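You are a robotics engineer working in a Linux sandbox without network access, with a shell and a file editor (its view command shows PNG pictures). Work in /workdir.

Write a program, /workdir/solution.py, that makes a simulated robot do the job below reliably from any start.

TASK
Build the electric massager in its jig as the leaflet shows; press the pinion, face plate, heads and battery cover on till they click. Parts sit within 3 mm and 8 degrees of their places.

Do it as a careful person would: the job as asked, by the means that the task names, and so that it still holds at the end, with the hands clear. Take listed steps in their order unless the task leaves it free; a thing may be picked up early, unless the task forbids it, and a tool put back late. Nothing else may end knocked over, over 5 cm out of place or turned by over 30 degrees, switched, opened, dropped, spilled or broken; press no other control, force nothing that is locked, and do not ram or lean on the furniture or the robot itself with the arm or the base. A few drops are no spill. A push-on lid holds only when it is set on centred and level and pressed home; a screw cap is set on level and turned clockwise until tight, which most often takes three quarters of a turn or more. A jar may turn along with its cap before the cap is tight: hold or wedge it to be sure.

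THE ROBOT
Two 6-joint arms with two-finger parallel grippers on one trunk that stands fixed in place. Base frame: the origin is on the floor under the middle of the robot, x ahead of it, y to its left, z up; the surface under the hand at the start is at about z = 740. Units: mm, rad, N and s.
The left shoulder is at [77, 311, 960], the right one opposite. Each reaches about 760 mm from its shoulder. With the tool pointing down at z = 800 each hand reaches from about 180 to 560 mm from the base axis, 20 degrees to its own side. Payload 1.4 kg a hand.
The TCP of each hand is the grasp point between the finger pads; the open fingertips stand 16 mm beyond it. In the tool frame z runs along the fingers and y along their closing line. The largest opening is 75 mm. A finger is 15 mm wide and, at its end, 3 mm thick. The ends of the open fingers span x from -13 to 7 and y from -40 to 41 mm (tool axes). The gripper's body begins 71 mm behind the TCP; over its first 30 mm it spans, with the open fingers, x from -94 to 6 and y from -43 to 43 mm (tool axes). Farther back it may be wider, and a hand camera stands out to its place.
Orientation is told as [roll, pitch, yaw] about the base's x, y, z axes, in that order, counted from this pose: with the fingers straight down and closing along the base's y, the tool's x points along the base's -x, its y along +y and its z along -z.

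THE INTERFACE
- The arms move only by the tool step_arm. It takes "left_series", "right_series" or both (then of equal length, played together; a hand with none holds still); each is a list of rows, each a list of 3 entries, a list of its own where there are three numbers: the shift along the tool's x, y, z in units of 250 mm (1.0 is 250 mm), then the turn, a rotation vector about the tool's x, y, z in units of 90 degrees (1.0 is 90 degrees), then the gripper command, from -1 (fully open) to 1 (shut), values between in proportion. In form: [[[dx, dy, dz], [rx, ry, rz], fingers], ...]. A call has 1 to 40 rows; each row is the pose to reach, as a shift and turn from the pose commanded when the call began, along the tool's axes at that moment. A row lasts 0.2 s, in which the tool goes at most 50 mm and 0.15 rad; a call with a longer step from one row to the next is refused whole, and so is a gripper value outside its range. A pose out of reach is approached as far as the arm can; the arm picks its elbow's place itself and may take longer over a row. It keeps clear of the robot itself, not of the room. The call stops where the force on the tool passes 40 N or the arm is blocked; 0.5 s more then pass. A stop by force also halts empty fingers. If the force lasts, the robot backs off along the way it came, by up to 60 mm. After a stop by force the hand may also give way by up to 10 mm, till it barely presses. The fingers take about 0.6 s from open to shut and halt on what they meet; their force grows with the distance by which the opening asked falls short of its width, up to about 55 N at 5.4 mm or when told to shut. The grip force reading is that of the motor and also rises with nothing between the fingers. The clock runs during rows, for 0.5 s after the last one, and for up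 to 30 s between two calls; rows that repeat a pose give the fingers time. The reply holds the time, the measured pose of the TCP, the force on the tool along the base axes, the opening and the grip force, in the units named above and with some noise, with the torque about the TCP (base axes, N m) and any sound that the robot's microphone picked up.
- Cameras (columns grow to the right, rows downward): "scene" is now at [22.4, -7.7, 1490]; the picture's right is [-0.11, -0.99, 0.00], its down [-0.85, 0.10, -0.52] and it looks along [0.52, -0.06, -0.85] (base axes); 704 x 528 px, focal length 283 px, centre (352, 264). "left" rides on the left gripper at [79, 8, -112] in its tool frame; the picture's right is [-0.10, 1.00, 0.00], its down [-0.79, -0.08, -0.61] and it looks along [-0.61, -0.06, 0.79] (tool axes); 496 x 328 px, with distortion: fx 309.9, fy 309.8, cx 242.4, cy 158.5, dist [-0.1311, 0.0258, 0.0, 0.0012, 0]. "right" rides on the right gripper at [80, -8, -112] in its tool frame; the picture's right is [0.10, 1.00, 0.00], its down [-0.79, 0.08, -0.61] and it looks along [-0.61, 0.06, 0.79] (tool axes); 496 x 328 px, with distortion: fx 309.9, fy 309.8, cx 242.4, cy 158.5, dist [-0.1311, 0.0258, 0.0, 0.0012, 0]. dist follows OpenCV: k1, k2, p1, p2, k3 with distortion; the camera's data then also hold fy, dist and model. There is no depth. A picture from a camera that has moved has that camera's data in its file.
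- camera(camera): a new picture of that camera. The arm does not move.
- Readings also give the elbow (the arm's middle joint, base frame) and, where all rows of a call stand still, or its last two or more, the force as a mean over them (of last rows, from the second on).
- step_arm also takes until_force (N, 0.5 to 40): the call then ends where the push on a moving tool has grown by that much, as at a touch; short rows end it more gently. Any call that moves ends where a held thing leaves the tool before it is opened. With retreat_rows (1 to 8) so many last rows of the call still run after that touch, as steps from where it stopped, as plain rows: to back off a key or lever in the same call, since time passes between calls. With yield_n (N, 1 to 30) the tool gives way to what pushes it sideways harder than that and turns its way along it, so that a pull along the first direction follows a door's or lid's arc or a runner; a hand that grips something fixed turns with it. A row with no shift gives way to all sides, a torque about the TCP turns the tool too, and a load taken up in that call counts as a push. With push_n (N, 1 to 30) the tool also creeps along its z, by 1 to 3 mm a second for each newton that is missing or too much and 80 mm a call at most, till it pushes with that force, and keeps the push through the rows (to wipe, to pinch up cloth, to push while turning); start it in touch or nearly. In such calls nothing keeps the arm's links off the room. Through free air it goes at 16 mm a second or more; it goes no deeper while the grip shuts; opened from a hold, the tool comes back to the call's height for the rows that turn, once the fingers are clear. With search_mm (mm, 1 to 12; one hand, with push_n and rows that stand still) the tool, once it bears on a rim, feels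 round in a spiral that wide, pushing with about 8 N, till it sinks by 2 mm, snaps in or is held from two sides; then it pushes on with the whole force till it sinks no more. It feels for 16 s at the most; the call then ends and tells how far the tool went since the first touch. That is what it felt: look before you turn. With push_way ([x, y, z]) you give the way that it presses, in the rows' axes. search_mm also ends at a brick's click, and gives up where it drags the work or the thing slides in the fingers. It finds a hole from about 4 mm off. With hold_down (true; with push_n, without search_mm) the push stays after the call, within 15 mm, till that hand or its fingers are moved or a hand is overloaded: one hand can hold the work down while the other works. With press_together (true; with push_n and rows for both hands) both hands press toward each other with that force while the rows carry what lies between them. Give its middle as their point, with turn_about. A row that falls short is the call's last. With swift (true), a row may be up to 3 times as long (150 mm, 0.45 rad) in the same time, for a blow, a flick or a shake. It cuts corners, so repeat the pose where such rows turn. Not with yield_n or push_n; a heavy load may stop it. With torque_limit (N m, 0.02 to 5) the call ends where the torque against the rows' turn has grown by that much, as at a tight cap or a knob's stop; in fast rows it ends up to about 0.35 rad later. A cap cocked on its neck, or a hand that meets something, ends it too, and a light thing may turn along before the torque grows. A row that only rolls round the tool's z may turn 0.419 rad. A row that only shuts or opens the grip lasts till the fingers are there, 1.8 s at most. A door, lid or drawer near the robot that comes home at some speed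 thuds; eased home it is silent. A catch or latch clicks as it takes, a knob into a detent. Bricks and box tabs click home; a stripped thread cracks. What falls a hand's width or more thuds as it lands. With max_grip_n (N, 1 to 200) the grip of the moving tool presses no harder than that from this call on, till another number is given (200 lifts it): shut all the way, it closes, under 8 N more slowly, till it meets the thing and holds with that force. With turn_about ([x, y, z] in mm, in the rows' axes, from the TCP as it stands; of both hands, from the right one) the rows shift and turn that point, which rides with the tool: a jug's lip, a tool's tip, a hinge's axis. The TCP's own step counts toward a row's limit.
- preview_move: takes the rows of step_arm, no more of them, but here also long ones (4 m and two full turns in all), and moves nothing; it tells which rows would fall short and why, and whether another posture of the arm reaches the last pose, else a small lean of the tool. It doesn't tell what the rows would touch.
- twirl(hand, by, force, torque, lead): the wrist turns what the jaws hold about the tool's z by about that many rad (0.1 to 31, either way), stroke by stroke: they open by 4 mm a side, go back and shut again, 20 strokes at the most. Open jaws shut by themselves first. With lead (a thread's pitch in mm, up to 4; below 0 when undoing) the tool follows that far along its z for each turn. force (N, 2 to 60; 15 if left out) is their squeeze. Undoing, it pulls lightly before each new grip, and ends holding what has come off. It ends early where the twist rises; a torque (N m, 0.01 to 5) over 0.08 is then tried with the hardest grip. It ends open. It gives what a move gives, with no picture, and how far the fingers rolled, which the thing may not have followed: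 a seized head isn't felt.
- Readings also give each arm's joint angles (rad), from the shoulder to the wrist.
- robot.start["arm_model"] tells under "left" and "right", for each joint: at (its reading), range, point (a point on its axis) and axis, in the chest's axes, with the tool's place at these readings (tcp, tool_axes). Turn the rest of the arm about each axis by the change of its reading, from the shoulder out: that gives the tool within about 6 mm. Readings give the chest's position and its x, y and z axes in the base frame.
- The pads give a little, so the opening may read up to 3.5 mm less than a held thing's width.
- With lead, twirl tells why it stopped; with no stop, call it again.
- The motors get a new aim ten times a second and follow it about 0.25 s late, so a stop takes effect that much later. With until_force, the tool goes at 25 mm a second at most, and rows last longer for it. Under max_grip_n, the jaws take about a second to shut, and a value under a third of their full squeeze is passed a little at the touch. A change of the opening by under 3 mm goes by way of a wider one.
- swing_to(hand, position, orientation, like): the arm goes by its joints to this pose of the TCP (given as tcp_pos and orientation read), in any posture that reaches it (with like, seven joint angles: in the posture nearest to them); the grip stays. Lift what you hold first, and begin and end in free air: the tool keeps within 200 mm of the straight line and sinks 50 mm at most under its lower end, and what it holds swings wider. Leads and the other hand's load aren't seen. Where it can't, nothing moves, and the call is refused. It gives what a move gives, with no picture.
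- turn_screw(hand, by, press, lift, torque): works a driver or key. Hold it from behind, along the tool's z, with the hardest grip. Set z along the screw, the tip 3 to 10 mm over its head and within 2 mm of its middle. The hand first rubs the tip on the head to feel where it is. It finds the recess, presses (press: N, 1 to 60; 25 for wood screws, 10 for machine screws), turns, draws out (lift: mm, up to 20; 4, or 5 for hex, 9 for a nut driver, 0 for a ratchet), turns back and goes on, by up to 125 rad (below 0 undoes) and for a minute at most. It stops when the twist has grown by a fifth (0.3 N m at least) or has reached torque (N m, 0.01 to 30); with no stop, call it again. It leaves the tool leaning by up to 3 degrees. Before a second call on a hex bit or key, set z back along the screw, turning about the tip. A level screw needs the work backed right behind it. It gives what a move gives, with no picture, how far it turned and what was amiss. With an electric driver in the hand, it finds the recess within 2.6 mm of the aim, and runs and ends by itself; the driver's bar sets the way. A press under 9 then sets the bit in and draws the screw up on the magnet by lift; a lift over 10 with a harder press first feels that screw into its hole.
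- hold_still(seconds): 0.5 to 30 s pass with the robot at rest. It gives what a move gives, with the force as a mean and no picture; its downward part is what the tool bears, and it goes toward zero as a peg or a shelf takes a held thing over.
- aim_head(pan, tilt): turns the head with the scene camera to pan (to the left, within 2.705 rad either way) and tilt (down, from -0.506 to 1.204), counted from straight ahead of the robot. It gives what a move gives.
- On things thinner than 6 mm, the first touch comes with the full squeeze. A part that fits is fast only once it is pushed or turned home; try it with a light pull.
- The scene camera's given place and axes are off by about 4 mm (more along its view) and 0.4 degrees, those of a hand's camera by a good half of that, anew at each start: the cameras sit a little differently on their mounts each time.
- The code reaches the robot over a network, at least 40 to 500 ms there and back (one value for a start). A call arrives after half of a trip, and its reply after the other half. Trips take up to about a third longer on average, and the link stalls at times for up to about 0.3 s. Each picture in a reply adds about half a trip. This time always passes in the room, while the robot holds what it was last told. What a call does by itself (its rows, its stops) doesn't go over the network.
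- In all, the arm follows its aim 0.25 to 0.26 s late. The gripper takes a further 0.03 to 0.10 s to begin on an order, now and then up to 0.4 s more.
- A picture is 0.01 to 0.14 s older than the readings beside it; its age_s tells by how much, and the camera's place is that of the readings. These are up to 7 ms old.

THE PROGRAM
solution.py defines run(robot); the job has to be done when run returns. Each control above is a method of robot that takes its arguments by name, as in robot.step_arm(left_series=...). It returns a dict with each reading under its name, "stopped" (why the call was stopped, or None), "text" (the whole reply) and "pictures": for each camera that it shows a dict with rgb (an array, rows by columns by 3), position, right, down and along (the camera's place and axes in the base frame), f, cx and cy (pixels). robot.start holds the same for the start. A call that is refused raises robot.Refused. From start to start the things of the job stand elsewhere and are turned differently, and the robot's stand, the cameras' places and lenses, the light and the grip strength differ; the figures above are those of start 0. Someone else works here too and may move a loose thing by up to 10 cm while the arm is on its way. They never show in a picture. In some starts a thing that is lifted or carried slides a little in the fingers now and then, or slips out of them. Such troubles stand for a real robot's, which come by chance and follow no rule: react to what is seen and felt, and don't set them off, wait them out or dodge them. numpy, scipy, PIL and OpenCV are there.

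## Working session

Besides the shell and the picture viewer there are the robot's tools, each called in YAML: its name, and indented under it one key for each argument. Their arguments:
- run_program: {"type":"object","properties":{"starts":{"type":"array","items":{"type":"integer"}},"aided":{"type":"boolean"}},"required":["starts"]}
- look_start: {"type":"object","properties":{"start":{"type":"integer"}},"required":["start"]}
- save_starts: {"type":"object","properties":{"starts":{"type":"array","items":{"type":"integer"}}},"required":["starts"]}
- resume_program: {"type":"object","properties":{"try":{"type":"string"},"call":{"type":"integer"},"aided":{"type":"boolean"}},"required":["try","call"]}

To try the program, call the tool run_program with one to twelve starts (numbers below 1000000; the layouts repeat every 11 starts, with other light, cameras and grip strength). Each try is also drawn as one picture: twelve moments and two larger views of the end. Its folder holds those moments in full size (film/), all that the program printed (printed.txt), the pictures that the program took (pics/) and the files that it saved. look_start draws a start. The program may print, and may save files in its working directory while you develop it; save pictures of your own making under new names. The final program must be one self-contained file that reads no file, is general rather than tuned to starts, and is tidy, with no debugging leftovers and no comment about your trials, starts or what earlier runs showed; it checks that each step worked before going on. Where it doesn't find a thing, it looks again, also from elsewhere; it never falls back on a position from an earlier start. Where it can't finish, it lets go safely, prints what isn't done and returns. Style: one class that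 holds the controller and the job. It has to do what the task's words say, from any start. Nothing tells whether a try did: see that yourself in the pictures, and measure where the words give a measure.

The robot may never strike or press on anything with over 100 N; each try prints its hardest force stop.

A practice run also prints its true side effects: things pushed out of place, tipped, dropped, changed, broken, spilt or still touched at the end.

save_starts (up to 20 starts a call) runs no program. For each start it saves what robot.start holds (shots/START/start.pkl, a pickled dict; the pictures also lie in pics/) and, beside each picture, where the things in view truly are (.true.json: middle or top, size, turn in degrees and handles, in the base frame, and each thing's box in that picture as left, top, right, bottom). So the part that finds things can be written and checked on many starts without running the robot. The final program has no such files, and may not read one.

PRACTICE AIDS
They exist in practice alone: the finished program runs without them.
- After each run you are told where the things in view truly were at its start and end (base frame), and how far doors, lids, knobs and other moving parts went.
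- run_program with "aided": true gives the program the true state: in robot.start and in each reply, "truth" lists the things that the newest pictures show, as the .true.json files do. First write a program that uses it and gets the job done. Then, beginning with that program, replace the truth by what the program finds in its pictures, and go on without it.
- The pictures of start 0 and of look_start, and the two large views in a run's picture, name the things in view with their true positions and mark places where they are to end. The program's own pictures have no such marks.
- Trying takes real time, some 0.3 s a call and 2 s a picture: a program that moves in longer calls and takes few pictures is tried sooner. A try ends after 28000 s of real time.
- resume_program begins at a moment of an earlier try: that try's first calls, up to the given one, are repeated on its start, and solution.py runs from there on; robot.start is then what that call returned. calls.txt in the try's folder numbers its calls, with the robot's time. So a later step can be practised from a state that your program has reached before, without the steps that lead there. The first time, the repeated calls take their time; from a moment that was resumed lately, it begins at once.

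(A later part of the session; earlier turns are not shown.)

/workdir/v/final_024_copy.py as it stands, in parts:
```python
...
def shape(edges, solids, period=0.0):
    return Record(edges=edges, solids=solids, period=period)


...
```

```bash
cd /workdir && cat src/b_shapes.py
```

```text
# ---------------------------------------------------------------- the shapes
# A part's frame is at the middle of its foot, z up. A shape has edges(eye), solids, and the
# period: the turn about z after which it looks the same (0 if any turn will do).


def shape(edges, solids, period=0.0):
    return Record(edges=edges, solids=solids, period=period)


def tooth_turns(form):
    """The turns at which a toothed shape has to be tried."""
    return np.arange(4) * form.period / 4 if 0 < form.period < 1 else (0.0,)


def facing(edges, eye):
    """How squarely each sample of a level outline faces the eye, from -1 to 1."""
    return (unit(edges[:, :2]) * unit(eye[:2] - edges[:, :2])).sum(1)


def teeth(count, root, tip, z, tone=0):
    half = np.pi / count
    corners = [np.array([r * np.cos(angle), r * np.sin(angle), z])
               for k in range(count + 1)
               for r, angle in zip((root, tip, tip, root), (2 * k + np.array([-0.65, -0.22, 0.22, 0.65])) * half)]
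    return np.vstack([line(a, b, np.cross(unit(b - a), Z), tone, 9) for a, b in zip(corners[:4 * count], corners[1:])])


def rounded_edge(eye, start, end, radius, faces):
    """The outline that a rounded edge between two faces (their normals) shows to the eye."""
    start, end = np.array(start, float), np.array(end, float)
    along = unit(end - start)
    to_eye = (eye - start) - along * ((eye - start) @ along)
    share = min(1.0, radius / np.linalg.norm(to_eye))
    for side in (-1, 1):
        out = unit(to_eye) * share + side * np.sqrt(1 - share ** 2) * np.cross(along, unit(to_eye))
        if all(out @ face >= 0 for face in faces):
            return line(start + out * radius, end + out * radius, out)
    return np.zeros((0, 10))


SIGNS = list(itertools.product((-1, 1), repeat=2))
PINS = [(-18.0 * a, -18.0 * b) for a, b in SIGNS]


def upright_corners(eye, x, y, low, high, radius):
    return np.vstack([rounded_edge(eye, (a * (x - radius), b * (y - radius), low),
                                   (a * (x - radius), b * (y - radius), high), radius, (a * X, b * Y))
                      for a, b in SIGNS])


def wheel_shape(count, root, tip, top, open_top):
    """A toothed disc with an upright hub, and a bore from below."""
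    toothed = [teeth(count, root, tip, z) for z in (4.8, 0)]
    blurred = [ring((root + tip) / 2, z, spacing=1.5) for z in (4.8, 0)]
    crown = ring(5.55, top, spacing=1.3)
    bores = [ring(2.05, z, tone=-1) for z in (0, top)[:1 + open_top]]

    def edges(eye):
        near, far = (toothed if np.linalg.norm(eye) < 270 else blurred)[::1 if eye[2] > 0 else -1]
        return np.vstack([near[np.abs(facing(near, eye) + 0.15) > 0.2], far[facing(far, eye) > 0.35],
                          flanks(eye, tip - 0.3, 0.3, 4.6, spacing=1.0), crown[facing(crown, eye) * eye[2] < 0],
                          flanks(eye, 6, 5.8, top - 1.2, spacing=1.2)] + bores)

    return shape(edges, [cylinder(root, 0, 4.8), cylinder(5.95, 0, top - 0.3)], 2 * np.pi / count)


def motor_shape():
    fixed = np.vstack([ring(11.5, 29.45), ring(11.95, 4.3), ring(11.7, 0.2),
                       ring(4, 30.25, spacing=1.2), ring(1.7, 39.1)])
    return shape(lambda eye: np.vstack([fixed, flanks(eye, 11.95, 2, 28), flanks(eye, 2, 32, 39, spacing=1.0)]),
                 [cylinder(11.95, 0, 29.35), cylinder(2, 0, 39)])


def head_shape():
    nubs = [(8.55 * np.cos(angle), 8.55 * np.sin(angle)) for angle in np.arange(7) * 2 * np.pi / 7]
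    fixed = np.vstack([ring(13, 0.3, spacing=1.2), ring(13, 9.7), ring(6.3, 0, tone=-1, spacing=1.0)]
                      + [ring(1.4, 23.7, x, y, 1)[::2] for x, y in nubs])

    def edges(eye):
        cones = [line(foot[:3], tip[:3], foot[6:9], spacing=2.8) for x, y in nubs
                 for foot, tip in zip(flanks(eye, 3.3, 9.7, 10.7, x, y), flanks(eye, 1.4, 22.7, 23.7, x, y))]
        return np.vstack([fixed, flanks(eye, 13, 1, 9, spacing=1.0)] + cones)

    solids = [cylinder(radius, 9.7, top, x, y) for x, y in nubs + [(0, 0)] for radius, top in ((1.5, 23.5), (2.4, 16.5))]
    return shape(edges, [cylinder(13, 0, 9.7)] + solids, 2 * np.pi / 7)


def plate_shape():
    fixed = np.vstack([ring(47, 7.8, tone=1), ring(47, 4.4), ring(7.05, 19), ring(7.9, 7.8)]
                      + [ring(6.63, 7.8, x, y, spacing=1.5) for x, y in PINS])
    return shape(lambda eye: np.vstack([fixed, flanks(eye, 7.9, 8.5, 18)]),
                 [cylinder(47, 4.4, 7.8), cylinder(44, 0, 4.4), cylinder(7.9, 0, 18.7)], np.pi / 2)


def battery_shape():
    label = rectangle(-5.7, 5.7, -14.2, 14.2, 18.15, 0.5, 1)

    def edges(eye):
        level = [rounded_edge(eye, middle - length, middle + length, 1.6, (a * out, b * Z))
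                 for a, b in SIGNS for out, width, length in ((X, 7.4, 18 * Y), (Y, 19.3, 6 * X))
                 for middle in [a * width * out + (8.9 + 7.3 * b) * Z]]
        return np.vstack([label, upright_corners(eye, 9, 20.9, 2, 16, 3.2)] + level)

    return shape(edges, [block(-8.5, 8.5, -19, 19, 0.5, 17.4), block(-7, 7, -20.4, 20.4, 0.5, 17.4)], np.pi)


def switch_shape():
    fixed = np.vstack([rectangle(-7.6, 7.6, -20.45, 20.45, 11.55, 2), rectangle(-7.35, 7.35, -20.5, 20.5, 0.2, 2),
                       ring(3, 17.75), rectangle(-4.6, 4.6, -4.6, 4.6, 14.8, 0.8, 1, 1.5)]
                      + [rectangle(-3.6, 3.6, y - 3.4, y + 3.4, 12.2, 0.5, -1, 1.5) for y in (-13.1, 13.1)])
    solids = [block(-7.6, 7.6, -20.45, 20.45, 0, 11.55), block(-4.6, 4.6, -4.6, 4.6, 0, 14.8), cylinder(3, 0, 17.75)]
    return shape(lambda eye: np.vstack([fixed, flanks(eye, 3, 15, 17.2, spacing=1), upright_corners(eye, 8, 21, 1, 9, 2.2)]),
                 solids, np.pi)


def cover_shape():
    fixed = np.vstack([rectangle(-27.15, 27.15, -28.05, 28.05, 0, 4.8), rectangle(-26.85, 26.85, -27.85, 27.85, 20.8, 4.8),
                       rectangle(-25.3, 25.3, -25.9, 25.9, 0, 4.8, -1), ring(6.3, 22.1, spacing=1.2)])
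    return shape(lambda eye: np.vstack([fixed, upright_corners(eye, 27.1, 28.1, 1, 19, 4.8)]),
                 [block(-26.85, 26.85, -24.5, 24.5, 0, 20.8), block(-23.7, 23.7, -27.7, 27.7, 0, 20.8)], np.pi)


def jig_shapes():
    """The jig's base, the housing that lies loose in it, and the two as one. Their frame is on
    the table under the cup, with the battery bay towards -y."""
    posts = [(30.7, 43.9), (-30.7, 43.9), (48.6, -22.6), (-48.6, -22.6)]
    base = np.vstack([rectangle(-62, 62, -124, 68, 7.6, 10, 0, 3)] + [ring(6, 38.9, x, y) for x, y in posts]
                     + [ring(4.3, 9.4, x, y, -1) for x in (-50.1, 50.1) for y in (56.15, -112.2)])
    housing = np.vstack(
        [ring(47, 60, tone=1), ring(44.45, 60, tone=-1), ring(12.5, 37, tone=-1),
         rectangle(-25, 25, -101.2, -53.1, 42.9, 2.5, 1), rectangle(-21.65, 21.65, -75.75, -56.45, 42.9, 1.5, -1),
         rectangle(-21.65, 21.65, -97.8, -80.5, 42.9, 1.5, -1)]
        + [ring(6, 47.2, x, y, 1) for x, y in PINS] + [ring(1.4, 63.2, x, y) for x, y in PINS])

    def base_edges(eye):
        return np.vstack([base] + [flanks(eye, 6, 14, 36, x, y, 0, 2) for x, y in posts])

    def housing_edges(eye):
        return np.vstack([housing, flanks(eye, 47, 38, 58)] + [flanks(eye, 2, 50, 61, x, y) for x, y in PINS])

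    solids = ([cylinder(47, 15, 60, bore=44.45), cylinder(47, 15, 37), cylinder(40, 7.6, 15),
               block(-27, 27, -104, -40, 22, 38), block(-25, 25, -101.2, -53.1, 30, 42.9),
               block(-40, 40, -100, -72, 7.6, 22), block(-62, 62, -124, 68, 0, 7.6)]
              + [cylinder(6, 7.6, 38.9, x, y) for x, y in posts] + [cylinder(5, 22, 31, x, -86) for x in (-33.8, 33.8)]
              + [cylinder(radius, 30, top, x, y) for x, y in PINS for radius, top in ((6, 47.2), (2, 63))])
    return (shape(base_edges, solids), shape(housing_edges, solids),
            shape(lambda eye: np.vstack([base_edges(eye), housing_edges(eye)]), solids))


def with_plate(form):
    """The housing's shape once the face plate covers its cup."""
    plate = np.vstack([ring(47, 63.4, tone=1), ring(47, 60), ring(7.05, 74.6), ring(7.9, 63.4)])
    return shape(lambda eye: np.vstack([form.edges(eye), plate, flanks(eye, 7.9, 64, 73.5)]),
                 form.solids + [cylinder(47, 59, 63.4), cylinder(7.9, 59, 74.3)])


BASE, HOUSING, JIG = jig_shapes()


# ---------------------------------------------------------------- the hand (tool frame)

FINGER_APEX = np.array([7.0, 0, 15.3])
FINGER_TIP = np.array([1.5, 0, 15.6])
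FINGER_PAD = np.array([1.5, 0, 11.5])
# Cuts through a finger: z, the x of its near and far side, and how thick it is at each.
FINGER_CUTS = np.array([[16, 7, -4.3, 1.8, 1.8], [1.3, 6.3, -18, 4.8, 3], [-12, 5.7, -30, 7.6, 4],
                        [-50, 6, -64, 23.2, 15], [-71, 6, -84, 28, 28]])
HAND_BODY = [(-94, 6, -45, 45, -101, -71), (-80, -8, -36, 36, -200, -101), (6, 80, -22, 22, -150, -125)]


def finger_cut(z, gap, side, cuts=FINGER_CUTS):
    """The four corners of a finger's cut at z."""
    near, far, thick_near, thick_far = (np.interp(-z, -cuts[:, 0], column) for column in cuts.T[1:])
    return np.array([(x, side * (gap / 2 + out), z) for x, out in ((near, 0), (near, thick_near), (far, thick_far), (far, 0))])


@functools.cache
def hand_solids(gap):
    fingers = [hull(np.vstack([finger_cut(z, gap, side) for z in span]))
               for side in (-1, 1) for span in ((16, 1.3, -12), (-12, -50, -71))]
    return fingers + [block(*box) for box in HAND_BODY] + [block(-60, 8, -75, 75, -80, -60)]


@functools.cache
def finger_points(gap):
    """Points on the fingers' convex hulls, close together near the tips."""
    points = []
    for side, z in itertools.product((-1, 1), np.r_[16:-14:-2.5, -16:-72:-6]):
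        corners = finger_cut(z, gap, side, FINGER_CUTS[[0, 3, 4]] + [0, 0, 0, 0.7, 0.7])
        for a, b in zip(corners, np.roll(corners, 1, 0)):
            count = int(np.linalg.norm(b - a) / (3 if z > -15 else 9)) + 1
            points.append(a + np.arange(count)[:, None] / count * (b - a))
    return np.vstack(points)


def body_points(mount):
    """Points on the hand's body and on its camera."""
    boxes = [list(itertools.product(*(np.linspace(box[k], box[k + 1], count) for k, count in zip((0, 2, 4), counts))))
             for box, counts in zip(HAND_BODY, [(7, 9, 2), (3, 3, 3), (3, 3, 3)])]
    camera = itertools.product((-21, 0, 21), (-21, 0, 21), (-23, 1))
    return np.vstack(boxes + [carry(mount, list(camera))])


def finger_shape(gap):
    """The fingers' outlines as their own camera sees them."""
    outer = [(6.94, 1.49, 15), (5.58, 7.57, -11.96), (5.9, 23.19, -50)]
    inner = [(-4.24, 0, 15.93), (-17.95, 0.06, 1.33), (-45, 1.85, -29)]
    lines = []
    for side in (-1, 1):
        for corners, way in ((outer, side), (inner, -side)):
            corners = [(x, side * (gap / 2 + out), z) for x, out, z in corners]
            lines += [line(a, b, way * Y, -1, 3) for a, b in zip(corners, corners[1:])]
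    fixed = np.vstack(lines)
    return shape(lambda eye: fixed, [])


def fit_fingers(views, mount):
    """Where a camera on this mount sees the fingers, against where they should be."""
    own = [Record(**{**vars(view), "frame": mount, "blockers": [], "shape": finger_shape(view.gap)}) for view in views]
    start = pose(np.median([best_shifts(view, view.shape, np.eye(4), 13, 1)[0][1][:3, 3] for view in own], 0))
    return fit(None, own, start, np.eye(4), trust_of(1, 1, 1, 0.05, 0.05, 0.05), (4, 3, 2, 2, 1.5, 1, 1, 0.8)).frame


def leaning(yaw, lean):
    """The tool's axes when it leans from straight down towards the heading yaw."""
    return turn(Z * yaw) @ turn(Y * (np.pi - lean))


def touching(point, axes):
    """The frame of a tool with these axes whose shut fingertips touch the point."""
    return pose(point - axes @ FINGER_APEX, axes)


def grasp_frame(low, yaw, lean, ahead):
    """The tool's frame in the frame of a standing part that it holds."""
    axes = leaning(yaw, lean)
    position = ahead * np.array([np.cos(yaw), np.sin(yaw), 0]) - axes @ FINGER_TIP
    position[2] = low - (axes @ FINGER_APEX)[2]
    return pose(position, axes)


def squared_up(in_tool, hold):
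    """A part's frame in the tool once the pads have closed on it, and so centred and turned it."""
    across = in_tool[1, :3] * [1, 1, 0]
    if hold.flat:
        across = np.round(across)
    rotation = turn(np.cross(in_tool[:3, :3] @ unit(across), Y)) @ in_tool[:3, :3]
    middle = Z * (hold.low + 3)
    return pose(carry(in_tool, middle) * [1, 0, 1] - rotation @ middle, rotation)


def held_trust(tool, part, slack):
    """The information matrix of a held part's frame. It can slide only along the pads."""
    axes = block_diag(tool[:3, :3], tool[:3, :3])
    spread = axes @ np.linalg.inv(trust_of(1.2 * slack, 0.5, 1.2 * slack, 0.6, 0.9 * slack, 0.6)) @ axes.T
    spread[5, 5] += 0.0 if part.symmetry == np.pi else 0.01
    return np.linalg.inv(spread)


def depth_correction(height_errors, sight_line):
    """The shift of a held part that makes up for the errors in its height, as they were felt on
    landing. The camera is least sure of its distance, so they are put down mostly to that."""
    if not height_errors:
        return np.zeros(3)
    error = np.median(height_errors)
    along = np.clip(error * sight_line[2] / (sight_line[2] ** 2 + 0.12), -4, 4)
    return along * sight_line * [1, 1, 0] + error * Z


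# ---------------------------------------------------------------- the parts

TABLE = 740.0
LEANS = np.radians([10, 15, 20, 25, 30, 35, 40, 44, 47, 50])
YAWS = np.radians(np.arange(0, 360, 10))


def mark(height, radii, red, blue, bright=30, share=0.5, rim=0.0, badge=None):
    """What gives a part away from above: a level ring between the radii, at least this share of
    which has a colour (log ratios of red and blue to green, least brightness), a round rim, and a
    badge: points on its top that are yellower than some points round them."""
    return Record(height=height, radii=radii, red=red, blue=blue, bright=bright, share=share, rim=rim, badge=badge)


def grip(width, low, yaw=None, aheads=(1.0,), leeway=1.3, risk=0.0):
    """A way to hold a standing part: its width there, the fingertips' height over its foot, the
    hand's yaw (modulo half a turn; None if any), how far past its middle the fingertips may be,
    how far off they may be, and how much it counts against this grip to seat the part with it."""
    ways = list(itertools.product(YAWS if yaw is None else (yaw, yaw + np.pi), LEANS, aheads))
    return Record(width=width, low=low, flat=yaw is not None, leeway=leeway, risk=risk,
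                  frames=np.array([grasp_frame(low, *way) for way in ways]), costs=0.01 * np.abs(ways)[:, 2])


def falls(waist, tilts, rights_itself, spins=(0.0,), looks=None):
    """How a part may lie once it has fallen over: the height of its widest place, the tilts and the spins at
    which it comes to rest, the tilt from which it drops back on its foot, and its colours if they aren't
    those of its mark."""
    return Record(waist=waist, tilts=np.radians(tilts), rights_itself=np.radians(rights_itself), spins=spins, looks=looks)


def part(name, form, looks, grips, seats, fallen, entry, inside, press, clear=None, press_at=None, symmetry=0.0, bulk=None):
    """seats: its places in the jig's frame. entry: how high over a seat it meets what it goes on.
    inside: the height under which it is surely on its way in. press: the height under which it may
    be pressed, and the most force. clear: the height over which it may move sideways. press_at: where
    a fingertip can press it, if it has to click. symmetry: the turn after which it fits again.
    bulk: solids for the hand to keep clear of."""
    outline = np.vstack([form.edges(200 * unit(np.array([a, b, z])))[:, :3] for a, b in SIGNS for z in (-1, 1)])
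    return Record(name=name, shape=form, mark=looks, grips=grips, seats=seats, fallen=fallen, entry=entry, inside=inside,
                  press=press, clear=clear or entry, press_at=press_at, symmetry=symmetry, bulk=bulk or form.solids,
                  outline=outline[ConvexHull(outline).vertices], height=outline[:, 2].max(),
                  radius=np.linalg.norm(outline[:, :2], axis=1).max())


CUP_MARK = mark(48, (0, 45), (0.04, 0.6), (0.1, 0.9), 50)
GREY = mark(0, None, (-0.06, 0.25), (-0.35, 0.15), 0)
MOTOR = part("motor", motor_shape(),
             mark(29.5, (5.5, 10), (-0.12, 0.25), (-0.35, 0.15), rim=11.5, badge=(ring(3.2, 30), ring(8, 29.5))),
             [grip(24, 23)], [upright((0, 0, 16.3))], falls(18, [90], 22, looks=GREY),
             entry=20.7, inside=15, press=(22, 4))
PINION = part("pinion", wheel_shape(12, 8.8, 9.95, 11.95, True),
              mark(6, (0, 8), (0.18, 0.7), (-2.5, -0.55), rim=9.4),
              [grip(12, 7.5)], [upright((0, 0, 47.2))], falls(2.4, [109, 180], 48),
              entry=8.5, inside=5, press=(3, 10), press_at=(0, 0, 12))
GEAR = part("gear", wheel_shape(22, 16.15, 17.5, 25.75, False),
            mark(4.8, (0, 15), (-0.08, 0.22), (-0.35, 0.05), 90, rim=16.8),
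            [grip(12, 13, leeway=2.5)], [upright((x, y, 47.2)) for x, y in PINS], falls(2.4, [116, 180], 50),
            entry=16, inside=11.5, press=(17.5, 4))
PLATE = part("face plate", plate_shape(),
             mark(7.8, (0, 44), (-0.1, 0.18), (-0.2, 0.15), 105, rim=47),
             [grip(16, 9, leeway=1.8)], [upright((0, 0, 55.6))], falls(4, [], 0),
             entry=13.2, inside=10, press=(5, 14), press_at=(0, 0, 19), symmetry=np.pi / 2)
HEAD = part("head", head_shape(),
            mark(11, (0, 11), (0.35, 1.1), (0.0, 0.45)),
            [grip(26, 2.5, aheads=(3.0,), leeway=1.6)], [upright((x, y, 65.5)) for x, y in PINS],
            falls(5, [103, 180], 40, (0.0, 0.3, 0.6)),
            entry=7.7, inside=5.2, press=(7.5, 18), press_at=(0, 0, 23), bulk=[cylinder(13, 0, 10), cylinder(11.5, 0, 24)])
SWITCH = part("switch", switch_shape(),
              mark(17, (0, 2.5), (0.35, 2.5), (-0.6, 0.15), share=0.35),
              [grip(16, 6.5, np.pi / 2), grip(42, 6.5, 0.0)], [upright((0, -89.15, 38), np.pi / 2)],
              falls(6, [90], 35, looks=GREY),
              entry=5, inside=2.5, press=(6.5, 4), symmetry=np.pi)
BATTERY = part("battery", battery_shape(),
               mark(14, (0, 21), (-2.5, -0.25), (0.08, 1.2), share=0.1,
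                    badge=(rectangle(-4, 4, -12, 12, 18.15, 0),
                           np.vstack([line((-5, y, 17.6), (5, y, 17.6), Y) for y in (-17.5, 17.5)]))),
               [grip(18, 11, np.pi / 2, leeway=2.0, risk=1.0), grip(42, 11, 0.0, leeway=2.0)],
               [upright((0, -66.1, 38), np.pi / 2)], falls(9, [90, 180], 28, (0.0, np.pi / 2)),
               entry=5, inside=2.5, press=(6.5, 4), symmetry=np.pi)
COVER = part("battery cover", cover_shape(),
             mark(20.8, (8, 27), (0.06, 0.42), (0.03, 0.55), 80, badge=(ring(3, 22.1), ring(14, 20.8))),
             [grip(54, 14, np.pi / 2, (1.0, -12.0, -20.0), 2.0), grip(56, 14, 0.0, (1.0, -12.0, -20.0), 2.0)],
             [upright((0, -77.15, 38), np.pi / 2)], falls(10.4, [90, 180], 40, (0.0, np.pi / 2)),
             entry=5, inside=3, press=(7.5, 22), clear=22, press_at=(0, 14, 20.8), symmetry=np.pi)
LEAFLET_ORDER = [MOTOR, PINION, GEAR, PLATE, HEAD, SWITCH, BATTERY, COVER]
PLAINEST_FIRST = [COVER, PLATE, HEAD, BATTERY, GEAR, SWITCH, PINION, MOTOR]


def is_tipped(frame):
    return tilt_of(frame) > 0.7


def lowest(part, frame):
    return carry(frame, part.outline)[:, 2].min()


def resting(part, place, heading, tilt, spin):
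    """The frame of a part on the table with its waist over the place, spun about its own z
    and then tilted towards the heading."""
    rotation = turn(Z * heading) @ turn(Y * tilt) @ turn(Z * spin)
    frame = pose(place - part.fallen.waist * rotation[:, 2], rotation)
    return raised(frame, TABLE - lowest(part, frame))


def settled(part, frame):
    """The frame at which a part comes to rest if it is let go on the table at this one."""
    tilt, fallen = tilt_of(frame), part.fallen
    rest = min(fallen.tilts if tilt > fallen.rights_itself + 0.15 else (), key=lambda rest: abs(rest - tilt), default=0.0)
    rotation = turn(unit(np.cross(Z, frame[:3, 2])) * (rest - tilt)) @ frame[:3, :3]
    frame = pose(carry(frame, Z * fallen.waist) - fallen.waist * rotation[:, 2], rotation)
    return raised(frame, TABLE - (lowest(part, frame) if rest else frame[2, 3]))


def stances(part, frame):
    """The tilts and spins with which a fallen part is at this frame and can be gripped along its tilt's axis."""
    spins = np.arange(0, 6.2, np.pi / 2 if part.symmetry else np.pi / 6)
    if not part.symmetry and tilt_of(frame) < 2.6:
        spins = np.array([np.arctan2(frame[2, 1], -frame[2, 0])])
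    for spin, tilted in zip(spins, spun(frame, -spins)):
        tilt = np.arctan2(-tilted[2, 0], tilted[2, 2]) % (2 * np.pi)
        if abs(tilted[2, 1]) < 0.3 and tilt < np.pi + 0.3:
            yield tilt, spin


def waist_grip(part, spin):
    """The way to hold a fallen part: by its waist, from any side round its tilt's axis."""
    frames = [pose(Z * part.fallen.waist, leaning(yaw - spin, lean)) @ pose(-FINGER_PAD)
              for yaw in (0, np.pi) for lean in np.radians(np.arange(-180, 180, 4))]
    return Record(width=round(np.ptp(part.outline @ turn(-Z * spin) @ Y)), low=part.fallen.waist, flat=bool(part.symmetry),
                  leeway=1.3, risk=0.0, frames=np.array(frames), costs=np.zeros(len(frames)))
```

```bash
cd /workdir && cat src/d_finding.py && python3 - <<'EOT'
import cv2,numpy as np,glob
fs=['runs/026_start68/ov/285_0.jpg','runs/026_start68/ov/287_0.jpg','runs/026_start75/ov/341_0.jpg','runs/026_start75/ov/348_0.jpg','runs/026_start75/ov/370_0.jpg','runs/026_start75/ov/389_0.jpg']
c=np.zeros((840,1260,3),np.uint8)
for i,f in enumerate(fs):
    im=cv2.imread(f)
    if im is None: print(f);continue
    c[420*(i//3):420*(i//3)+im.shape[0],420*(i%3):420*(i%3)+im.shape[1]]=im
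cv2.imwrite('v/m.png',c)
EOT
```

```text
# ---------------------------------------------------------------- finding things on the table

CELL = 1.5


def likeness(colours, looks):
    """How well the colours suit the mark, from 0 to 1."""
    logs = np.log(colours + 8)
    result = np.clip((colours.max(-1) - looks.bright) / 20 + 0.5, 0, 1)
    for channel, (low, high) in ((0, looks.red), (2, looks.blue)):
        tint = logs[..., channel] - logs[..., 1]
        result = result * np.clip(np.minimum(tint - low, high - tint) / 0.08 + 0.5, 0, 1)
    return result


def table_grid(low, high, cell):
    return np.stack(np.meshgrid(np.arange(low[0], high[0], cell), np.arange(low[1], high[1], cell), [TABLE]), -1)[:, :, 0]


def rim_score(colours, radius):
    """How much of a circle of this radius (cells) round each cell is an edge."""
    slopes = [cv2.Scharr(colours, -1, *order) / 32 for order in ((1, 0), (0, 1))]
    score = np.zeros(colours.shape[:2], np.float32)
    for angle in np.arange(10) * np.pi / 10:
        cos, sin = float(np.cos(angle)), float(np.sin(angle))
        across, along = (cv2.transform(cv2.multiply(slope, slope), np.full((1, 3), 1 / 3))
                         for slope in (cos * slopes[0] + sin * slopes[1], cos * slopes[1] - sin * slopes[0]))
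        edge = np.sqrt(across / (across + 4 * along + 60))
        for way in (-radius, radius):
            score += cv2.warpAffine(edge, np.array([[1, 0, way * cos], [0, 1, way * sin]]), edge.shape[::-1]) / 20
    return score


def marked_spots(view, looks, grid):
    """The points of a grid on the table at which the view shows the mark, the clearest first."""
    cell = grid[0, 1, 0] - grid[0, 0, 0]
    pixels = project(view, grid + Z * looks.height)
    colours = colours_at(view.smooth, pixels)
    steps = np.arange(-(looks.radii[1] // cell), looks.radii[1] // cell + 1) * cell
    out = np.hypot(steps, steps[:, None])
    kernel = np.float32((out >= looks.radii[0]) & (out <= looks.radii[1]))
    shown = in_picture(view, pixels, 2)
    score = cv2.filter2D(np.float32(likeness(colours, looks) * shown), -1, kernel / kernel.sum())
    good = shown & (score > looks.share)
    if looks.rim and good.any():
        score = np.minimum(score, 0.75) / 0.75 * rim_score(colours, looks.rim / cell)
        good &= score > 0.45
    score = cv2.GaussianBlur(score, (0, 0), 0.7 if looks.rim else 0.2 * looks.radii[1] / cell + 0.3)
    good &= score >= cv2.dilate(score, np.ones((2 * int(max(8, 0.7 * looks.radii[1]) / cell) + 1,) * 2))
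    return grid[good][np.argsort(-score[good])]


def odd_spots(view, part, grid):
    """The points over a grid on the table at which the view shows something of the part's size, the clearest first."""
    points = grid + Z * min(part.radius, part.height / 2, 12)
    colours = 60 * np.log(colours_at(view.smooth, project(view, points)) + 25)
    free = cv2.erode(np.float32(unblocked(view, points.reshape(-1, 3)).reshape(points.shape[:2])), np.ones((5, 5)))
    dx, dy = (cv2.Scharr(colours, -1, *order) / 32 for order in ((1, 0), (0, 1)))
    products = np.stack([(dx * dx).mean(-1), (dy * dy).mean(-1), (dx * dy).mean(-1)], -1)
    products *= (free / (products[..., 0] + products[..., 1] + 12))[..., None]
    size = 0.7 * max(part.radius, part.height / 2) / (grid[0, 1, 0] - grid[0, 0, 0])
    xx, yy, xy = np.moveaxis(cv2.GaussianBlur(products, (0, 0), size), -1, 0)
    score = (xx + yy) / 2 - np.hypot((xx - yy) / 2, xy)
    good = (score > 0.025) & (score >= cv2.dilate(score, np.ones((2 * int(size) + 1,) * 2)))
    return points[good][np.argsort(-score[good])]


def colours_on(view, part, frame, points):
    """The colours of those of a part's points that the view shows."""
    points = points[~hidden(points, carry(inverse(frame), view.frame[:3, 3]), part.shape.solids, -1.0)]
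    points = carry(frame, points)
    return colours_at(view.smooth, project(view, points))[unblocked(view, points)]


def badge_seen(view, part, frame):
    """1 if a part at this frame shows its badge, -1 if it should and doesn't, else 0."""
    to_eye = unit(view.frame[:3, 3] - frame[:3, 3])
    colours = [colours_on(view, part, frame, samples[:, :3]) + 8 for samples in part.mark.badge or ()]
    if not colours or min(map(len, colours)) < 4 or to_eye @ frame[:3, 2] < 0.2:
        return 0
    badge, round_it = (np.median(np.log(rgb[:, :2].mean(1) / rgb[:, 2])) for rgb in colours)
    return 1 if badge > round_it + 0.08 else -1


def shows_mark(view, part, frame):
    """Whether a standing part at this frame has its colours."""
    looks = part.mark
    points = carry(frame, np.vstack([ring(radius, looks.height)[:, :3] for radius in np.linspace(*looks.radii, 5)[1:]]))
    colours = colours_at(view.smooth, project(view, points))[unblocked(view, points)]
    badge = badge_seen(view, part, frame)
    return badge > 0 if badge else len(colours) < 8 or likeness(colours, looks).mean() > 0.6 * looks.share


def on_sight_line(view, frame, height, point):
    """The frame shifted along the table till the view shows its point of this height where it shows that point."""
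    eye, own = view.frame[:3, 3], carry(frame, Z * height)
    return pose(eye + (point - eye) * (own[2] - eye[2]) / (point[2] - eye[2]) - own) @ frame


def onto_table(view, part, frame):
    """The frame of a part at rest on the table that looks most like this one in the view."""
    return on_sight_line(view, settled(part, frame), part.height / 2, carry(frame, Z * part.height / 2))


def strangeness(view, points, spot, size):
    """How unlike the table round a thing of this size at the spot the view shows the points, from 0 to 1."""
    def tints(points):
        return np.log(colours_at(view.smooth, project(view, points)) + 15) @ [[1, 0, 0], [-1, -1, 0.25], [0, 1, 0]]

    around = table_grid(spot[:2] - 2 * size - 80, spot[:2] + 2 * size + 80, 2.0).reshape(-1, 3)
    around = around[np.linalg.norm(np.cross(around - spot, unit(spot - view.frame[:3, 3])), axis=1) > 1.8 * size]
    distances, _ = KDTree(tints(around[unblocked(view, around)]).reshape(-1, 3)).query(tints(points), [6])
    return np.clip(distances[:, 0] / 0.05 - 0.7, 0, 1)


def dropped_at(view, part, spot):
    """The best fit of a part whose middle is near the spot, standing or in any way in which it may have fallen.
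    Its outline, the patch that differs from the table and its colours all count."""
    eye, size = view.frame[:3, 3], max(part.radius, part.height / 2)
    steps = np.linspace(-2, 2, 49) * size
    screen = spot + np.array(list(itertools.product(steps, steps))) @ view.frame[:3, :2].T
    screen = screen[unblocked(view, screen)]
    strange = strangeness(view, screen, spot, size)
    coloured = likeness(colours_at(view.smooth, project(view, screen)), part.fallen.looks or part.mark)
    if strange @ coloured < 25:
        return Record(frame=pose(spot), match=0.0, count=0)

    def bonus(frame):
        under = hidden(carry(inverse(frame), 1.5 * screen - 0.5 * eye), carry(inverse(frame), eye), part.shape.solids, -0.3)
        overlap = strange[under].sum() / (1 + under.sum() + strange[~under].sum())
        return 0.8 * overlap + 0.4 * coloured[under].sum() / (1 + under.sum()) + 0.12 * badge_seen(view, part, frame) - 0.6

    frames = [resting(part, spot, heading, tilt, spin) for tilt in part.fallen.tilts if tilt < 3
              for spin in part.fallen.spins for heading in np.arange(0, 6.2, 0.22)]
    frames += [resting(part, spot, heading, tilt, 0.0) for tilt in (0, *part.fallen.tilts) if not 0 < tilt < 3
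               for heading in np.arange(0, part.shape.period + 0.01, 0.15)]
    frames = [on_sight_line(view, frame, part.height / 2, spot) for frame in frames]
    pixels, trust = size * view.focal[0] / np.linalg.norm(spot - eye), trust_of(8, 8, 2, 3, 3, 8)
    coarse = brightened(view, min(1.0, 16 / pixels))
    found = locate(part.shape, coarse, frames, min(pixels + 4, 19), trust, count=12, bonus=bonus)
    frame = onto_table(view, part, found.frame)
    found.frame = locate(part.shape, view, spun(frame, tooth_turns(part.shape)), 3, trust).frame
    return found


def jig_in_scene(view):
    """The jig's frame as a picture of the head's camera shows it, or None."""
    best = Record(match=0.3, frame=None)
    for spot in marked_spots(view, CUP_MARK, table_grid((200, -700), (850, 700), 3.0))[:3]:
        found = locate(JIG, view, spun(pose(spot), YAWS), 9, trust_of(8, 8, 4, 0.5, 0.5, 5))
        best = max(best, found, key=lambda found: found.match)
    if best.frame is None:
        return None
    return on_sight_line(view, upright(Z * TABLE, yaw_of(best.frame)), 35, carry(best.frame, Z * 35))


def leaflet_in_scene(view, jig):
    """The standing leaflet as a list of one frame with solids; empty if the picture shows none."""
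    grid = table_grid(jig[:2, 3] - [0, 600], jig[:2, 3] + 600, 3.0)
    paper = mark(0, None, (-0.1, 0.25), (-0.35, 0.15), 0.7 * np.percentile(view.smooth.max(-1), 99))
    white = likeness(colours_at(view.smooth, project(view, grid)), paper) > 0.5
    white = cv2.morphologyEx(np.uint8(white), cv2.MORPH_CLOSE, np.ones((5, 5)))
    _, labels, stats, _ = cv2.connectedComponentsWithStats(white)
    for label in 1 + np.flatnonzero(stats[1:, cv2.CC_STAT_AREA] > 5000):
        card = labels == label
        front = grid[card.any(1), :][np.arange(card.any(1).sum()), card.argmax(1)[card.any(1)]]
        lines = [(start, turn(Z * yaw) @ X) for start in front[::8] for yaw in np.radians(np.arange(-30, 31, 1.5))]
        start, back = max(lines, key=lambda line: (np.abs((front - line[0]) @ line[1]) < 5).sum())
        frame = upright(start, np.arctan2(back[1], back[0]))
        local = carry(inverse(frame), front)
        ends = np.percentile(local[np.abs(local[:, 0]) < 7, 1], [0, 100])
        if 250 < ends[1] - ends[0] < 550 and 100 < (start - jig[:3, 3]) @ back < 450:
            corners = [(x, y, z) for x, z in ((-4, 0), (60, 290), (180, 290), (180, 0)) for y in ends + [-8, 8]]
            return [(frame, [hull(np.array(corners))])]
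    return []
```

View /workdir/v/m.png

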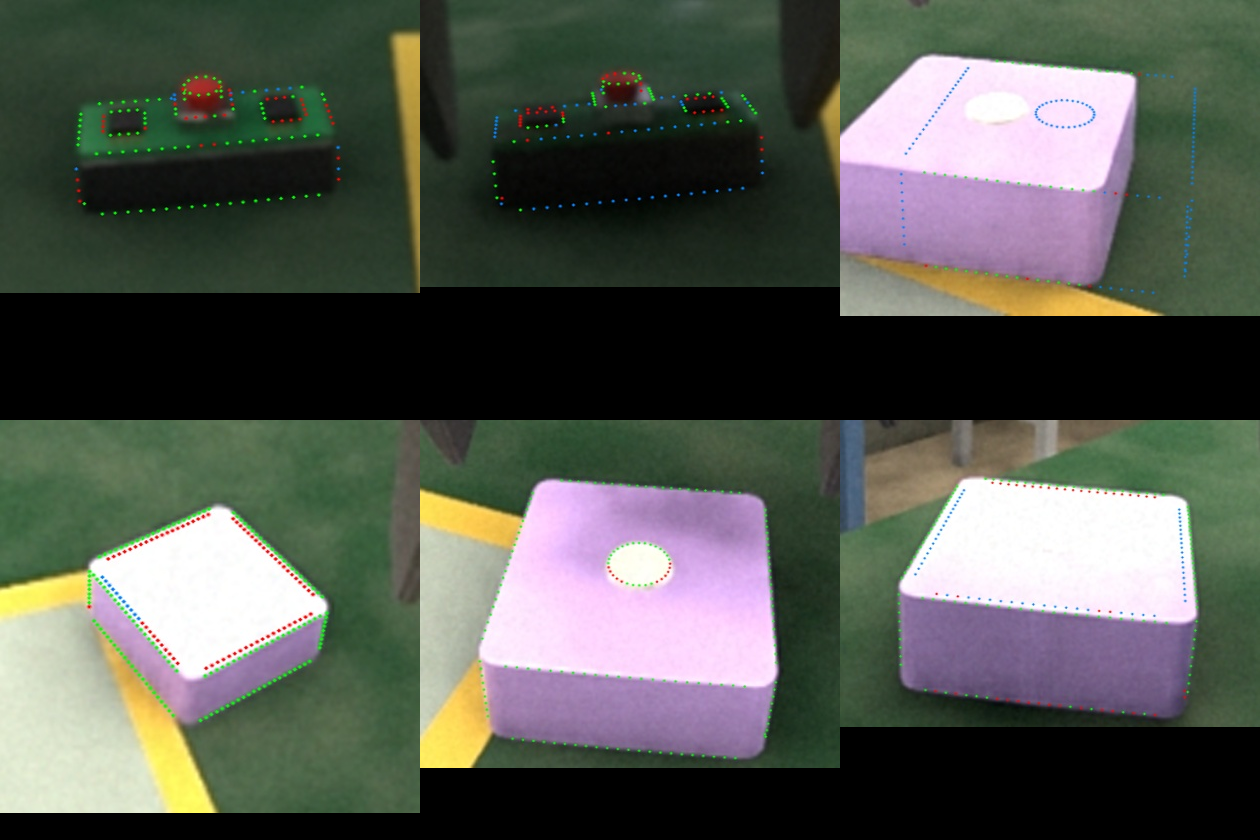

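```bash
cd /workdir && sed -n 150,386p src/a_geometry.py
```

```text
# ---------------------------------------------------------------- edges
# An edge sample is a row: point (3), direction along the edge (3), direction across it
# towards its outer side (3), and tone: 1 if the inner side is the brighter, -1 if it is
# the darker, 0 if either may be.


def samples(points, along, out, tone):
    points = np.asarray(points, float)
    return np.hstack([points, np.broadcast_to(along, points.shape),
                      np.broadcast_to(out, points.shape), np.full((len(points), 1), tone)])


def ring(radius, z, x=0.0, y=0.0, tone=0, spacing=2.0):
    count = max(12, int(2 * np.pi * radius / spacing) // 4 * 4)
    angle = (np.arange(count) + 0.5) * 2 * np.pi / count
    out = np.c_[np.cos(angle), np.sin(angle), 0 * angle]
    return samples(out * radius + [x, y, z], np.cross(Z, out), out, tone)


def line(start, end, out, tone=0, spacing=2.0):
    start, end = np.array(start, float), np.array(end, float)
    count = max(1, round(np.linalg.norm(end - start) / spacing))
    share = (np.arange(count)[:, None] + 0.5) / count
    return samples(start + share * (end - start), unit(end - start), out, tone)


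def rectangle(x0, x1, y0, y1, z, corner, tone=0, spacing=2.0):
    return np.vstack(
        [line((x, y0 + corner, z), (x, y1 - corner, z), out, tone, spacing) for x, out in ((x0, -X), (x1, X))]
        + [line((x0 + corner, y, z), (x1 - corner, y, z), out, tone, spacing) for y, out in ((y0, -Y), (y1, Y))])


def flanks(eye, radius, low, high, x=0.0, y=0.0, tone=0, spacing=1.5):
    """The two outlines of an upright cylinder as seen from the eye."""
    to_eye = np.array([eye[0] - x, eye[1] - y])
    spread = np.arccos(min(1.0, radius / max(np.linalg.norm(to_eye), 1e-6)))
    result = []
    for angle in np.arctan2(to_eye[1], to_eye[0]) + np.array([-spread, spread]):
        out = np.array([np.cos(angle), np.sin(angle), 0])
        foot = out * radius + [x, y, 0]
        result.append(line(foot + Z * low, foot + Z * high, out, tone, spacing))
    return np.vstack(result)


# ---------------------------------------------------------------- pictures


def make_view(picture):
    """A picture with its lens and its camera's frame (x right, y down, z along the view)."""
    axes = np.array([picture["right"], picture["down"], picture["along"]]).T
    rgb = np.asarray(picture["rgb"], np.float32)
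    return Record(rgb=rgb, smooth=cv2.GaussianBlur(rgb, (0, 0), 0.7), blockers=[],
                  frame=pose(picture["position"], Rotation.from_matrix(axes).as_matrix()),
                  focal=np.array([picture["f"], picture.get("fy", picture["f"])], float),
                  centre=np.array([picture["cx"], picture["cy"]], float) - 0.5,
                  lens=np.array(picture.get("dist", np.zeros(5)), float))


def brightened(view, scale):
    """The view with its picture scaled, and with more contrast in the dark."""
    rgb = cv2.resize(20 * np.sqrt(view.rgb + 4), None, fx=scale, fy=scale, interpolation=cv2.INTER_AREA)
    return Record(**{**vars(view), "rgb": rgb, "smooth": cv2.GaussianBlur(rgb, (0, 0), 0.7),
                     "focal": view.focal * scale, "centre": (view.centre + 0.5) * scale - 0.5})


def project(view, points):
    """Pixels of points; those behind the camera or far out of its view land far outside."""
    local = (np.asarray(points, float) - view.frame[:3, 3]) @ view.frame[:3, :3]
    depth = np.maximum(local[..., 2], 1e-3)
    x, y = local[..., 0] / depth, local[..., 1] / depth
    k1, k2, p1, p2, k3 = view.lens
    r2 = np.minimum(x * x + y * y, 2.0)
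    scale = 1 + r2 * (k1 + r2 * (k2 + r2 * k3))
    xy = np.clip(x * y, -2, 2)
    bent = np.stack([x * scale + 2 * p1 * xy + p2 * (r2 + 2 * np.minimum(x * x, 2)),
                     y * scale + 2 * p2 * xy + p1 * (r2 + 2 * np.minimum(y * y, 2))], -1)
    return np.clip(bent * view.focal + view.centre, -1e4, 1e4)


def in_picture(view, pixels, margin=0.0):
    size = np.array(view.rgb.shape[1::-1]) - 1
    return ((pixels >= margin) & (pixels <= size - margin)).all(-1)


def colours_at(image, pixels):
    if not pixels.size:
        return np.zeros(pixels.shape[:-1] + image.shape[2:], np.float32)
    flat = pixels.reshape(-1, pixels.shape[-2], 2).astype(np.float32)
    found = cv2.remap(image, flat[..., 0], flat[..., 1], cv2.INTER_LINEAR, borderMode=cv2.BORDER_REPLICATE)
    return found.reshape(pixels.shape[:-1] + image.shape[2:])


def unblocked(view, points):
    """Which points are in the picture and behind none of the view's blockers."""
    free = in_picture(view, project(view, points), 3)
    for frame, solids, grow in view.blockers:
        back = inverse(frame)
        local, eye = carry(back, points), carry(back, view.frame[:3, 3])
        risk = free & hidden(local, eye, [bounds_of(solids)], grow)
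        if risk.any():
            free[risk] = ~hidden(local[risk], eye, solids, grow)
    return free


def visible_edges(view, shape, frame):
    """A shape's edge samples and which of them the view shows."""
    eye = carry(inverse(frame), view.frame[:3, 3])
    edges = shape.edges(eye)
    seen = ~hidden(edges[:, :3], eye, shape.solids, -0.35)
    seen[seen] = unblocked(view, carry(frame, edges[seen, :3]))
    return edges, seen


def shown_share(view, shape, frame):
    """How much of the side that a shape turns to the camera the view shows."""
    edges, seen = visible_edges(view, shape, frame)
    return seen.sum() / (~hidden(edges[:, :3], carry(inverse(frame), view.frame[:3, 3]), shape.solids, -0.35)).sum()


def edges_in_picture(view, edges, frame):
    """Pixel, direction along and outward direction of each edge sample."""
    points = carry(frame, edges[:, :3])
    pixels = project(view, points)
    along = unit(project(view, points + 0.1 * edges[:, 3:6] @ frame[:3, :3].T) - pixels)
    out = project(view, points + 0.1 * edges[:, 6:9] @ frame[:3, :3].T) - pixels
    across = along[:, ::-1] * [1, -1]
    return pixels, along, across * np.where((across * out).sum(1) < 0, -1, 1)[:, None]


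STRIDE = 0.5


def edge_profiles(view, pixels, along, across, tone, reach):
    """How sharply the colour changes across each sample, every STRIDE px within the reach."""
    steps = np.arange(-round(reach / STRIDE) - 1, round(reach / STRIDE) + 2) * STRIDE
    track = pixels[:, None] + steps[None, :, None] * across[:, None]
    colour = sum(colours_at(view.smooth, track + side * along[:, None]) for side in (-1, 0, 1)) / 3
    slope = (colour[:, :-2] - colour[:, 2:]) / (2 * STRIDE)
    strength = np.sqrt((slope ** 2).mean(-1))
    return strength * np.where(slope.mean(-1) * tone[:, None] < 0, 0.15, 1.0)


def nearest_edges(profiles, spread):
    """For each profile the offset (px) of its best edge, near ones preferred, and its weight."""
    middle = (profiles.shape[1] - 1) // 2
    inner = profiles[:, 1:-1]
    peak = (inner >= profiles[:, :-2]) & (inner > profiles[:, 2:])
    offsets = (np.arange(1, profiles.shape[1] - 1) - middle) * STRIDE
    merit = peak * np.sqrt(inner) * np.exp(-0.5 * (offsets / spread) ** 2)
    best = merit.argmax(1)
    rows = np.arange(len(best))
    before, top, after = (profiles[rows, best + k] for k in range(3))
    shift = 0.5 * (before - after) / np.minimum(before - 2 * top + after, -1e-6)
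    weight = (merit[rows, best] > 0) * top ** 2 / (top ** 2 + 36.0)
    return offsets[best] + np.clip(shift, -1, 1) * STRIDE, weight


def edge_rates(view, edges, frame, across):
    """How far each sample moves across its edge (px) for a step of the frame."""
    points = carry(frame, edges[:, :3])
    pixels = project(view, points)
    push = np.stack([((project(view, points + 0.01 * axis) - pixels) * across).sum(1) for axis in np.eye(3)], 1) * 100
    return np.hstack([push, np.cross(points - frame[:3, 3], push)])


def fit(shape, views, frame, prior, trust, spreads=(2.5, 1.8, 1.2, 0.9, 0.7, 0.7)):
    """Moves the frame till the shape's edges lie on those of the views.

    With no shape, each view has its own. trust is the information matrix of the prior frame.
    Gives the frame, the share of the edges that were found, their number and their information.
    """
    shown = []
    for view in views:
        edges, seen = visible_edges(view, shape or view.shape, frame)
        if seen.sum() >= 4:
            shown.append((view, edges[seen]))
    if not shown:
        return Record(frame=frame, match=0.0, count=0, information=np.zeros((6, 6)))
    for spread in spreads:
        rates, offsets, weights = [], [], []
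        for view, edges in shown:
            pixels, along, across = edges_in_picture(view, edges, frame)
            offset, weight = nearest_edges(edge_profiles(view, pixels, along, across, edges[:, 9], 2 * spread + 1), spread)
            rates.append(edge_rates(view, edges, frame, across))
            offsets.append(offset)
            weights.append(weight)
        rates, offsets, weights = np.vstack(rates), np.concatenate(offsets), np.concatenate(weights)
        step, pull = np.zeros(6), trust @ difference(prior, frame)
        for _ in range(4):
            agree = weights / (1 + ((offsets - rates @ step) / (0.7 * spread)) ** 2) ** 2
            information = rates.T @ (rates * agree[:, None])
            step = np.linalg.solve(information + trust, rates.T @ (agree * offsets) + pull)
        frame = nudged(frame, step)
    left = offsets - rates @ step
    return Record(frame=frame, match=float(np.mean(weights * np.exp(-0.5 * (left / 0.7) ** 2))),
                  count=len(left), information=information)


def best_shifts(view, shape, frame, reach, count):
    """The frames, shifted across the view by up to reach px, at which the edges match best."""
    edges, seen = visible_edges(view, shape, frame)
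    if seen.sum() < 4:
        return []
    edges = edges[seen][::max(1, seen.sum() // 250)]
    pixels, _, across = edges_in_picture(view, edges, frame)
    steps = np.arange(-round(reach), round(reach) + 1.0)
    shifts = np.stack(np.meshgrid(steps, steps), -1)
    track = pixels[:, None] + shifts.reshape(1, -1, 2)
    slope = colours_at(view.smooth, track - 0.7 * across[:, None]) - colours_at(view.smooth, track + 0.7 * across[:, None])
    strength = (slope ** 2).mean(-1) * np.where(slope.mean(-1) * edges[:, 9:] < 0, 0.02, 1.0)
    score = np.sqrt(strength / (strength + 300.0)).mean(0).reshape(shifts.shape[:2]).astype(np.float32)
    peaks = score >= cv2.dilate(score, np.ones((3, 3)))
    order = np.argsort(-score[peaks])[:count]
    depth = (carry(frame, edges[:, :3].mean(0)) - view.frame[:3, 3]) @ view.frame[:3, 2]
    return [(float(value), pose(view.frame[:3, :2] @ (shift / view.focal * depth)) @ frame)
            for value, shift in zip(score[peaks][order], shifts[peaks][order])]


def trust_of(*deviations):
    """An information matrix from three deviations in mm and three in degrees."""
    return np.diag(1 / (np.array(deviations, float) * np.repeat([1, np.pi / 180], 3)) ** 2)


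def locate(shape, view, frames, reach, trust, slack=1.0, count=4, bonus=lambda frame: 0.0):
    """The best fit of a shape within reach px of where one of the frames puts it."""
    starts = [(score + bonus(start), start) for frame in frames for score, start in best_shifts(view, shape, frame, reach, 3)]
    starts.sort(key=lambda start: -start[0])
    best = Record(frame=frames[0], match=0.0, count=0)
    for score, start in starts[:count]:
        if score > 0.85 * starts[0][0] or best.match < 0.4:
            if slack > 1:
                start = fit(shape, [view], start, start, trust, (5, 4, 3, 3, 2.5, 2)).frame
            found = fit(shape, [view], start, start, trust)
            found.match += bonus(found.frame)
            best = max(best, found, key=lambda found: found.match)
    return best
```

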